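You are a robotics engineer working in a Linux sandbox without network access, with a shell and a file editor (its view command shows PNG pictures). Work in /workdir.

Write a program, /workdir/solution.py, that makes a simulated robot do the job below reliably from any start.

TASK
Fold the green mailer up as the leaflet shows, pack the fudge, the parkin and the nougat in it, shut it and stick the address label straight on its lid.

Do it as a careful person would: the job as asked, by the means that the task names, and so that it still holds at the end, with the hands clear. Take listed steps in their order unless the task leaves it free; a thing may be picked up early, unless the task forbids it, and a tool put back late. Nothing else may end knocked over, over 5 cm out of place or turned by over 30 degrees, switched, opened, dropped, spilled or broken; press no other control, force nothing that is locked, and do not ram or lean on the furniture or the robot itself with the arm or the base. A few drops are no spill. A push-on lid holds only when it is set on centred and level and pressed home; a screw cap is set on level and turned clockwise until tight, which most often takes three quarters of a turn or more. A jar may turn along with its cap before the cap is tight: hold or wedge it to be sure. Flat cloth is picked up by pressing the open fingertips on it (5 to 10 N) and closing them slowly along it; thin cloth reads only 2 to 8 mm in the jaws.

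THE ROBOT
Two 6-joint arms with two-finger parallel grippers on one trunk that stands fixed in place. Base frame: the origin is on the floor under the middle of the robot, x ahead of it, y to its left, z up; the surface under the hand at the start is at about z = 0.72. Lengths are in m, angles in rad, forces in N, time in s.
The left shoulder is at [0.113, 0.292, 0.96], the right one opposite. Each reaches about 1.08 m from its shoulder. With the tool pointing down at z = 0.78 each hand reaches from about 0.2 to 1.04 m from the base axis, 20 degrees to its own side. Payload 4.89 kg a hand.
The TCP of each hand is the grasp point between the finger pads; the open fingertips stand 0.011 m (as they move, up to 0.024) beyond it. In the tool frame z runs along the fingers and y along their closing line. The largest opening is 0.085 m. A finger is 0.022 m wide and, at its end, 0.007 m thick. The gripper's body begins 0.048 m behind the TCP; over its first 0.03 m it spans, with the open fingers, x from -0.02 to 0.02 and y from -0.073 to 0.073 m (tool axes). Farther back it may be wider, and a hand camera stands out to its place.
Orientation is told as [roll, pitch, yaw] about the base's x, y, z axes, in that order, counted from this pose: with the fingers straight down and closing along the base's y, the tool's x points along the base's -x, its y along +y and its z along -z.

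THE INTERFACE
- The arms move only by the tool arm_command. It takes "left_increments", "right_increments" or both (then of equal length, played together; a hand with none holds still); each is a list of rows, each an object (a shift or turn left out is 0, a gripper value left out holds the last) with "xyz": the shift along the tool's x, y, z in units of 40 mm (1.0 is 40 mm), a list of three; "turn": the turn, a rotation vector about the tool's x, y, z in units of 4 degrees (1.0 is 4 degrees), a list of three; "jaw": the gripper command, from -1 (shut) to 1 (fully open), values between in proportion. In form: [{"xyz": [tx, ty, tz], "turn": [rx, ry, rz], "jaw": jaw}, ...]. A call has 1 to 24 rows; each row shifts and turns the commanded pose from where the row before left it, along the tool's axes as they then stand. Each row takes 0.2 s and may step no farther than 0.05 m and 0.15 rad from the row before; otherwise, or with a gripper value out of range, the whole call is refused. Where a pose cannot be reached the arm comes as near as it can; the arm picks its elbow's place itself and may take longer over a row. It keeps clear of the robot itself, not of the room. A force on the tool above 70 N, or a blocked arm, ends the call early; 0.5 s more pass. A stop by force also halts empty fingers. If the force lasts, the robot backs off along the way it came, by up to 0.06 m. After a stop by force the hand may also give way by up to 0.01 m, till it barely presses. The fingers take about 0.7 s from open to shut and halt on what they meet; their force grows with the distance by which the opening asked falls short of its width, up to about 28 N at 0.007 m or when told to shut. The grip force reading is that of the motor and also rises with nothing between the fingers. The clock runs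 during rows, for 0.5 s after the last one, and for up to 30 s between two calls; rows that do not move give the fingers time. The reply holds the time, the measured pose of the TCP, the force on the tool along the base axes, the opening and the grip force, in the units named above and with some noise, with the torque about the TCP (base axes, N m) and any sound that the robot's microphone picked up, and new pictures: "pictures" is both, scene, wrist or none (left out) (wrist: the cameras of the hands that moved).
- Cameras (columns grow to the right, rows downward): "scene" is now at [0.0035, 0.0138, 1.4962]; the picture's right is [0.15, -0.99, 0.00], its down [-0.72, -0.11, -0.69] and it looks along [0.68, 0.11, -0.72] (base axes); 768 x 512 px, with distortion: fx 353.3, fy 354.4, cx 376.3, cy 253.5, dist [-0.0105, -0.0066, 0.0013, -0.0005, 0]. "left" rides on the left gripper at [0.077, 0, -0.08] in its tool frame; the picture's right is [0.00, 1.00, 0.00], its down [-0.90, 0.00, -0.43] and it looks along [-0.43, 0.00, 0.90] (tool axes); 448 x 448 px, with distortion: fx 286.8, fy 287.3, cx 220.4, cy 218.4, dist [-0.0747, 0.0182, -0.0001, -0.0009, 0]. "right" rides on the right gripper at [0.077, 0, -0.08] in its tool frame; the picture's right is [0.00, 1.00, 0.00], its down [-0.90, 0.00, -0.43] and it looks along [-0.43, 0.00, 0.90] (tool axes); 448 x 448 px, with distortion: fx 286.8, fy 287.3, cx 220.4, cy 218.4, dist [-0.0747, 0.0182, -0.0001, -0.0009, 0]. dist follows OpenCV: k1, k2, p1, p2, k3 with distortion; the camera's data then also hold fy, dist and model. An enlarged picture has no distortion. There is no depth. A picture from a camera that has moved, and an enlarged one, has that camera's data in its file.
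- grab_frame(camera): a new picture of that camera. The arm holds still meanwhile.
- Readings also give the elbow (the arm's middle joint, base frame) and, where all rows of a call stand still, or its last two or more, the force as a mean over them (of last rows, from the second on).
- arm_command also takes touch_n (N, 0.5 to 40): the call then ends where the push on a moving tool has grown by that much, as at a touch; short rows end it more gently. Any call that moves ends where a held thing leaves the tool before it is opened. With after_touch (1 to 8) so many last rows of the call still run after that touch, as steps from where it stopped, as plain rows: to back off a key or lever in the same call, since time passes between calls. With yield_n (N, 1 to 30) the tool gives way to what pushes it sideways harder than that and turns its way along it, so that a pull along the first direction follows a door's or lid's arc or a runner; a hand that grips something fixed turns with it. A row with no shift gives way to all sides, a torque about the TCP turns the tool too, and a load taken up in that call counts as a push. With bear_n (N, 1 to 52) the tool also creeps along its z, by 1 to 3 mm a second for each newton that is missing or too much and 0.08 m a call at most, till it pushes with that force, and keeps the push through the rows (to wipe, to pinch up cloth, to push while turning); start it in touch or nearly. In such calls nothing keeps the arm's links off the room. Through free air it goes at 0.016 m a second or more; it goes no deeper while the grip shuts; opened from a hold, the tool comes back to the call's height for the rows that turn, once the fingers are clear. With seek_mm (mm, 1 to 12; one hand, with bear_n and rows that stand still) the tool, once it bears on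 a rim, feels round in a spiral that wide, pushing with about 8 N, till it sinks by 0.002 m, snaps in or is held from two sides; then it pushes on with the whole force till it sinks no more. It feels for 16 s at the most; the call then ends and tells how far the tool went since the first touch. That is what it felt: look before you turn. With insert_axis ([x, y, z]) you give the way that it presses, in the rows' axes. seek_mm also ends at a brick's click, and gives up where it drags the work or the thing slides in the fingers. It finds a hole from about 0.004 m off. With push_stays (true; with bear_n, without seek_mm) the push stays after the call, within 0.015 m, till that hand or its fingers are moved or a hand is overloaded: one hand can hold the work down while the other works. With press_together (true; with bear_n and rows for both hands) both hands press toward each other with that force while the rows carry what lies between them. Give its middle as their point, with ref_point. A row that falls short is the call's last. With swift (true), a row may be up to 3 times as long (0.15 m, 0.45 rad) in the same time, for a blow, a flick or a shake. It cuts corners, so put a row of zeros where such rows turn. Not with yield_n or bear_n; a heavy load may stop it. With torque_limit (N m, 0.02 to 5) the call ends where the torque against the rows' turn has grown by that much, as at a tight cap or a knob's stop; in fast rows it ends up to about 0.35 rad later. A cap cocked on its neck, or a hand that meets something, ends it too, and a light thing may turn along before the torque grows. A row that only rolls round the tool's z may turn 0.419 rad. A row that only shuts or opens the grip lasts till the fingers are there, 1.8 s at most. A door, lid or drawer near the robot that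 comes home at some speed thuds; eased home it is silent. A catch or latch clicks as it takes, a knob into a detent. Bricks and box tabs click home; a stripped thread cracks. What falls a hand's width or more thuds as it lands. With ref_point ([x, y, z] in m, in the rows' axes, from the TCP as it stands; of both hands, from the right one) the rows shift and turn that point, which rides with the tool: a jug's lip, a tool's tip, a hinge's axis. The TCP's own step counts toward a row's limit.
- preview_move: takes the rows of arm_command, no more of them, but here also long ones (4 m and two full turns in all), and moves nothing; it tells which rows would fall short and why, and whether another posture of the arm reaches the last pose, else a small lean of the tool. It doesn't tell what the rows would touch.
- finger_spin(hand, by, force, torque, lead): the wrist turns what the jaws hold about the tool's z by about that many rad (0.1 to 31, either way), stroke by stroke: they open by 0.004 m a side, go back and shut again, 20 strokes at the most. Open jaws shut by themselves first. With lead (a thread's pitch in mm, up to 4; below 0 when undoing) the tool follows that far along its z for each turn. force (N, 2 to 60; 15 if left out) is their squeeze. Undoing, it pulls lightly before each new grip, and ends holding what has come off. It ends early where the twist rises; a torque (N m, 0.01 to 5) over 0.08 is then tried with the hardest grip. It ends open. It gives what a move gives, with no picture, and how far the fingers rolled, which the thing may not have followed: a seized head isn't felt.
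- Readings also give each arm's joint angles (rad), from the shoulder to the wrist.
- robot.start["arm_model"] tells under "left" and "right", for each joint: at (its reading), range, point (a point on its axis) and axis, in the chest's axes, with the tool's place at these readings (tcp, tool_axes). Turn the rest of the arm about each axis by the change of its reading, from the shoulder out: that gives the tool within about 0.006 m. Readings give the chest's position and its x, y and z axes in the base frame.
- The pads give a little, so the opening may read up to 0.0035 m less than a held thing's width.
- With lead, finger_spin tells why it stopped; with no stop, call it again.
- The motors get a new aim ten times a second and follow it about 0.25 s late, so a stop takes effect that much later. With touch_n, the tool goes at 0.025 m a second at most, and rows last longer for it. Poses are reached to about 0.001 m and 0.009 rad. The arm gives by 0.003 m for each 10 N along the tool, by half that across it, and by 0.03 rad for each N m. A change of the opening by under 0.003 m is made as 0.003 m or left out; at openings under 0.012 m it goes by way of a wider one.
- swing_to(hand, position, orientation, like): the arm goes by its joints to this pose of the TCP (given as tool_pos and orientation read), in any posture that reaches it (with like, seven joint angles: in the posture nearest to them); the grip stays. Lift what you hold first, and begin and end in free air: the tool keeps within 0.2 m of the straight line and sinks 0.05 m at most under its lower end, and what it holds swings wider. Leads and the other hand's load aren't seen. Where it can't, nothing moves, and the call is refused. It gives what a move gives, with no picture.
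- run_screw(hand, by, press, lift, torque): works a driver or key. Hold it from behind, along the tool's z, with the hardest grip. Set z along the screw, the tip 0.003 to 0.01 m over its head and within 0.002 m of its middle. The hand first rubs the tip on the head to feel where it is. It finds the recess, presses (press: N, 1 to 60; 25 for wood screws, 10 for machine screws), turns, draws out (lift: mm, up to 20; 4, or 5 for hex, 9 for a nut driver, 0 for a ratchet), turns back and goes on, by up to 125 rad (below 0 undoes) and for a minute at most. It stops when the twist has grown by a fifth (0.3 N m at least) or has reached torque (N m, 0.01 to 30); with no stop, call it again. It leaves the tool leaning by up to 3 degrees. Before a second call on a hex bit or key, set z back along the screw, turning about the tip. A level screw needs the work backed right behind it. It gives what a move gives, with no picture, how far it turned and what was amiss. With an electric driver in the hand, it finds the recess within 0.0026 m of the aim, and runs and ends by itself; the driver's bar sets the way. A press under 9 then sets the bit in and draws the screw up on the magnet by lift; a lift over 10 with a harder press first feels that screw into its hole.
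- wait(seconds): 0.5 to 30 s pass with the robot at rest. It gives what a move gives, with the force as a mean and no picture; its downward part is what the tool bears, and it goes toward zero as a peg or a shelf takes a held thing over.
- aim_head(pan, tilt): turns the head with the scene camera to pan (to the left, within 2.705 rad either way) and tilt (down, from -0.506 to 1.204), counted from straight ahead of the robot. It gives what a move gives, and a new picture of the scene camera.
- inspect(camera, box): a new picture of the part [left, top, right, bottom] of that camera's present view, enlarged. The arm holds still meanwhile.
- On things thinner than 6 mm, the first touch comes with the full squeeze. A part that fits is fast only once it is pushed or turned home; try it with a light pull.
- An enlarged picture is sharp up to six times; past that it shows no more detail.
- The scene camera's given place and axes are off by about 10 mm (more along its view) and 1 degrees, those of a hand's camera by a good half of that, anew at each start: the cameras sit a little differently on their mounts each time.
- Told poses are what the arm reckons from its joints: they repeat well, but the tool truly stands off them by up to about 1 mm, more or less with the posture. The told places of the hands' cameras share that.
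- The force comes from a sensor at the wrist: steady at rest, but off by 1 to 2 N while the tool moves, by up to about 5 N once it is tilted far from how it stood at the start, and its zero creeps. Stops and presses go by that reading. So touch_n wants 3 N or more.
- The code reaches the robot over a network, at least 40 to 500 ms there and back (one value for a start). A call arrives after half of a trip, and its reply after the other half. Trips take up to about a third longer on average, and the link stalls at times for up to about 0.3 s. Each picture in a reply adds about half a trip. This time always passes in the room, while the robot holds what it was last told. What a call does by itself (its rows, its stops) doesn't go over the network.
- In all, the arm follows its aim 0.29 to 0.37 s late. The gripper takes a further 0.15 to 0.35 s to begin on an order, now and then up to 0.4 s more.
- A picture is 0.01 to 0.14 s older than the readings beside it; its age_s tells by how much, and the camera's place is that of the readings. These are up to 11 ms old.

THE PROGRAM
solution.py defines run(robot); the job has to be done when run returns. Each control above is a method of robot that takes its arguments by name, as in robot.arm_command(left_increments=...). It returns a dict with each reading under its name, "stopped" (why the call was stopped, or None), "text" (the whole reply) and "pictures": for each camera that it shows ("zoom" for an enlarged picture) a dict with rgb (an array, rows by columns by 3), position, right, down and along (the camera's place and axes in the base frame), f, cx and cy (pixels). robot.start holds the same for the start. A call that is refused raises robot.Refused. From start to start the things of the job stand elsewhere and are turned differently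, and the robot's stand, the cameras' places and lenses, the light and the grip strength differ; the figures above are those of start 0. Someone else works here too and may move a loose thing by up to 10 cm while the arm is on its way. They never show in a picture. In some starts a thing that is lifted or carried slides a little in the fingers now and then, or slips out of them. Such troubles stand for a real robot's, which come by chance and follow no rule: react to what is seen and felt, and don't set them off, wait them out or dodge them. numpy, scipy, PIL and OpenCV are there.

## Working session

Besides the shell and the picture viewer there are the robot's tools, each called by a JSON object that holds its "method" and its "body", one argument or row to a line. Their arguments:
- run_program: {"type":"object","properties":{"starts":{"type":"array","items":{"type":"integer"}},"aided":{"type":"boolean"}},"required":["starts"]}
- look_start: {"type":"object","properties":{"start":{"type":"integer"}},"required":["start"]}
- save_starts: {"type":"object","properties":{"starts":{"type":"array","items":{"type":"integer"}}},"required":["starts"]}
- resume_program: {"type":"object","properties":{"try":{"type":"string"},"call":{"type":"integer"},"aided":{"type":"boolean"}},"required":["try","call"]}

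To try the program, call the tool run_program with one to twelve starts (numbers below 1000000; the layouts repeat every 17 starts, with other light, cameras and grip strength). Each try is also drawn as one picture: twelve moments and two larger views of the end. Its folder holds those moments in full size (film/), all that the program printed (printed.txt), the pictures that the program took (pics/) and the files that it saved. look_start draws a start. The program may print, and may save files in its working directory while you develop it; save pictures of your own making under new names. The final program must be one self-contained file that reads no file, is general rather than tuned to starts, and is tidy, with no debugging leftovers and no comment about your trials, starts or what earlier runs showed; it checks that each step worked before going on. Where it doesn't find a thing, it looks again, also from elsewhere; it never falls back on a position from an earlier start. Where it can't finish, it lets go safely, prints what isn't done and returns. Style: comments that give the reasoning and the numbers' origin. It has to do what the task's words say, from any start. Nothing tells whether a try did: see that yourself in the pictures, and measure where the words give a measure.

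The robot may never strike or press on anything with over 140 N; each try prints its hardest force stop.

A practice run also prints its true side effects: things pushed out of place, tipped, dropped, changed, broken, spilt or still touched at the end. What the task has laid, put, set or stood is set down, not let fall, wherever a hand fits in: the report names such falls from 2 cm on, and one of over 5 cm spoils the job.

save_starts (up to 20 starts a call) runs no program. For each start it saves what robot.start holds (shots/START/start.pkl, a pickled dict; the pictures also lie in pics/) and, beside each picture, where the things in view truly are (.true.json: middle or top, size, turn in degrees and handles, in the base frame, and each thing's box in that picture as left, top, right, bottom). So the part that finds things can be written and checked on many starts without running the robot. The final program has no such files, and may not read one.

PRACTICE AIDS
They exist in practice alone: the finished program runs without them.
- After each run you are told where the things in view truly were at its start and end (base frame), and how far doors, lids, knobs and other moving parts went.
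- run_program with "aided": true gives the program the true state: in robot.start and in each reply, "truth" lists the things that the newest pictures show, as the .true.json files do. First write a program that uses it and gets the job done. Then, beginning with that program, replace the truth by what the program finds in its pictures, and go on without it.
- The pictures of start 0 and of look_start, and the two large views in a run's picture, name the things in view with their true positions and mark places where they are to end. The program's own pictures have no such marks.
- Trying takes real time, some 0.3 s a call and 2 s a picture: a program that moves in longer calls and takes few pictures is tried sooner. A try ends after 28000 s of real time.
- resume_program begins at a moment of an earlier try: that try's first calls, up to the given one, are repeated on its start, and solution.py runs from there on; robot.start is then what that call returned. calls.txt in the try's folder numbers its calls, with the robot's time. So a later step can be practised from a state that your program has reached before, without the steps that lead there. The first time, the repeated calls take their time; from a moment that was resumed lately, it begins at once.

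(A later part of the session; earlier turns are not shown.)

```bash
cd /workdir; head -30 runs/086_start333/calls.txt | cut -c1-220; echo; for d in runs/085_* runs/086_*; do echo $d $(wc -l < $d/calls.txt) $(tail -1 $d/calls.txt | cut -c1-80) $(cmp -s $d/solution.py solution.py && echo same); done; cat runs/085_*/calls.txt runs/086_*/calls.txt | sed -E 's/[-0-9.]+/#/g' | cut -c1-160 | sort | uniq -c | sort -rn | head -40
```

```text
1 3.0 s arm_command
2 3.1 s grab_frame
3 3.6 s inspect
4 7.8 s arm_command
5 8.0 s grab_frame
6 13.3 s arm_command
7 13.4 s grab_frame
8 16.7 s arm_command
9 16.9 s grab_frame
10 20.5 s arm_command
11 24.3 s arm_command
12 24.4 s grab_frame
13 29.7 s arm_command
14 29.9 s grab_frame
15 33.5 s arm_command
16 33.7 s grab_frame
17 37.0 s arm_command
18 37.3 s inspect
19 37.5 s grab_frame
20 37.8 s grab_frame
21 38.0 s inspect
22 38.3 s grab_frame
23 38.6 s inspect
24 38.8 s grab_frame
25 39.1 s inspect
26 39.3 s grab_frame
27 39.8 s grab_frame
28 40.1 s grab_frame
29 45.0 s arm_command
30 50.0 s arm_command

runs/085_start318 447 447 1104.1 s inspect same
runs/085_start319 443 443 833.9 s inspect same
runs/085_start320 444 444 969.3 s inspect same
runs/085_start321 439 439 959.3 s inspect same
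runs/085_start322 425 425 1053.1 s inspect same
runs/085_start323 419 419 895.9 s inspect same
runs/085_start324 433 433 856.9 s inspect same
runs/085_start325 446 446 993.7 s inspect same
runs/085_start326 454 454 882.0 s inspect same
runs/085_start327 487 487 989.9 s inspect same
runs/085_start328 495 495 913.5 s inspect same
runs/085_start329 420 420 880.3 s inspect same
runs/086_start330 435 435 897.7 s inspect same
runs/086_start331 431 431 887.0 s inspect same
runs/086_start332 426 426 869.8 s inspect same
runs/086_start333 489 489 956.3 s inspect same
runs/086_start334 437 437 859.1 s inspect same
runs/086_start335 447 447 875.2 s inspect same
runs/086_start336 441 441 934.5 s inspect same
runs/086_start337 442 442 873.2 s inspect same
runs/086_start338 454 454 909.1 s inspect same
runs/086_start339 424 424 847.2 s inspect same
runs/086_start340 432 432 928.1 s inspect same
runs/086_start341 420 420 881.5 s inspect same
   8069 # # s arm_command
   1353 # # s inspect
    968 # # s grab_frame
    240 # # s wait
```

View /workdir/runs/086_start333/film.png

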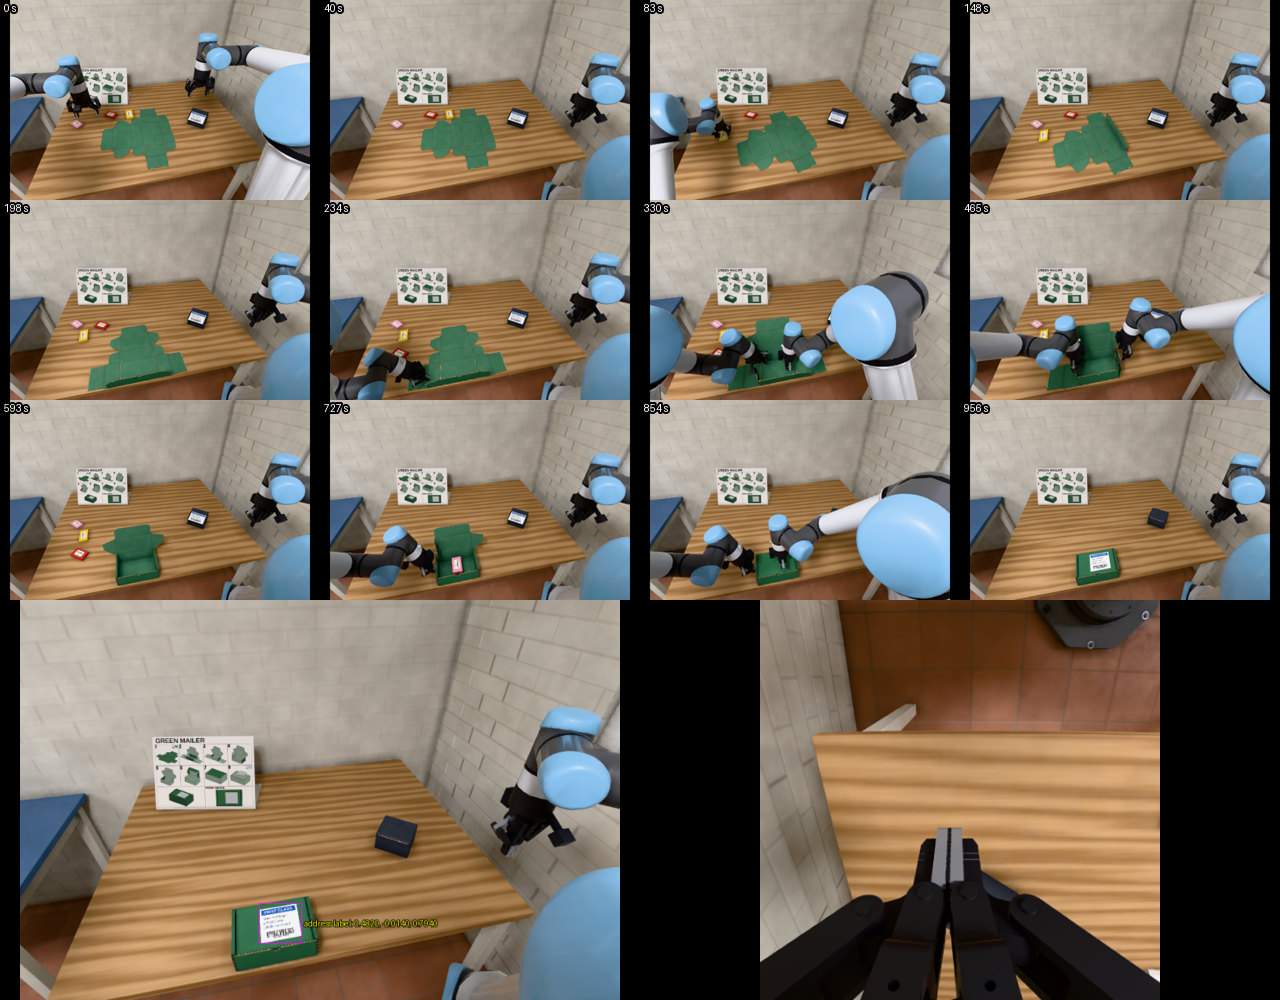

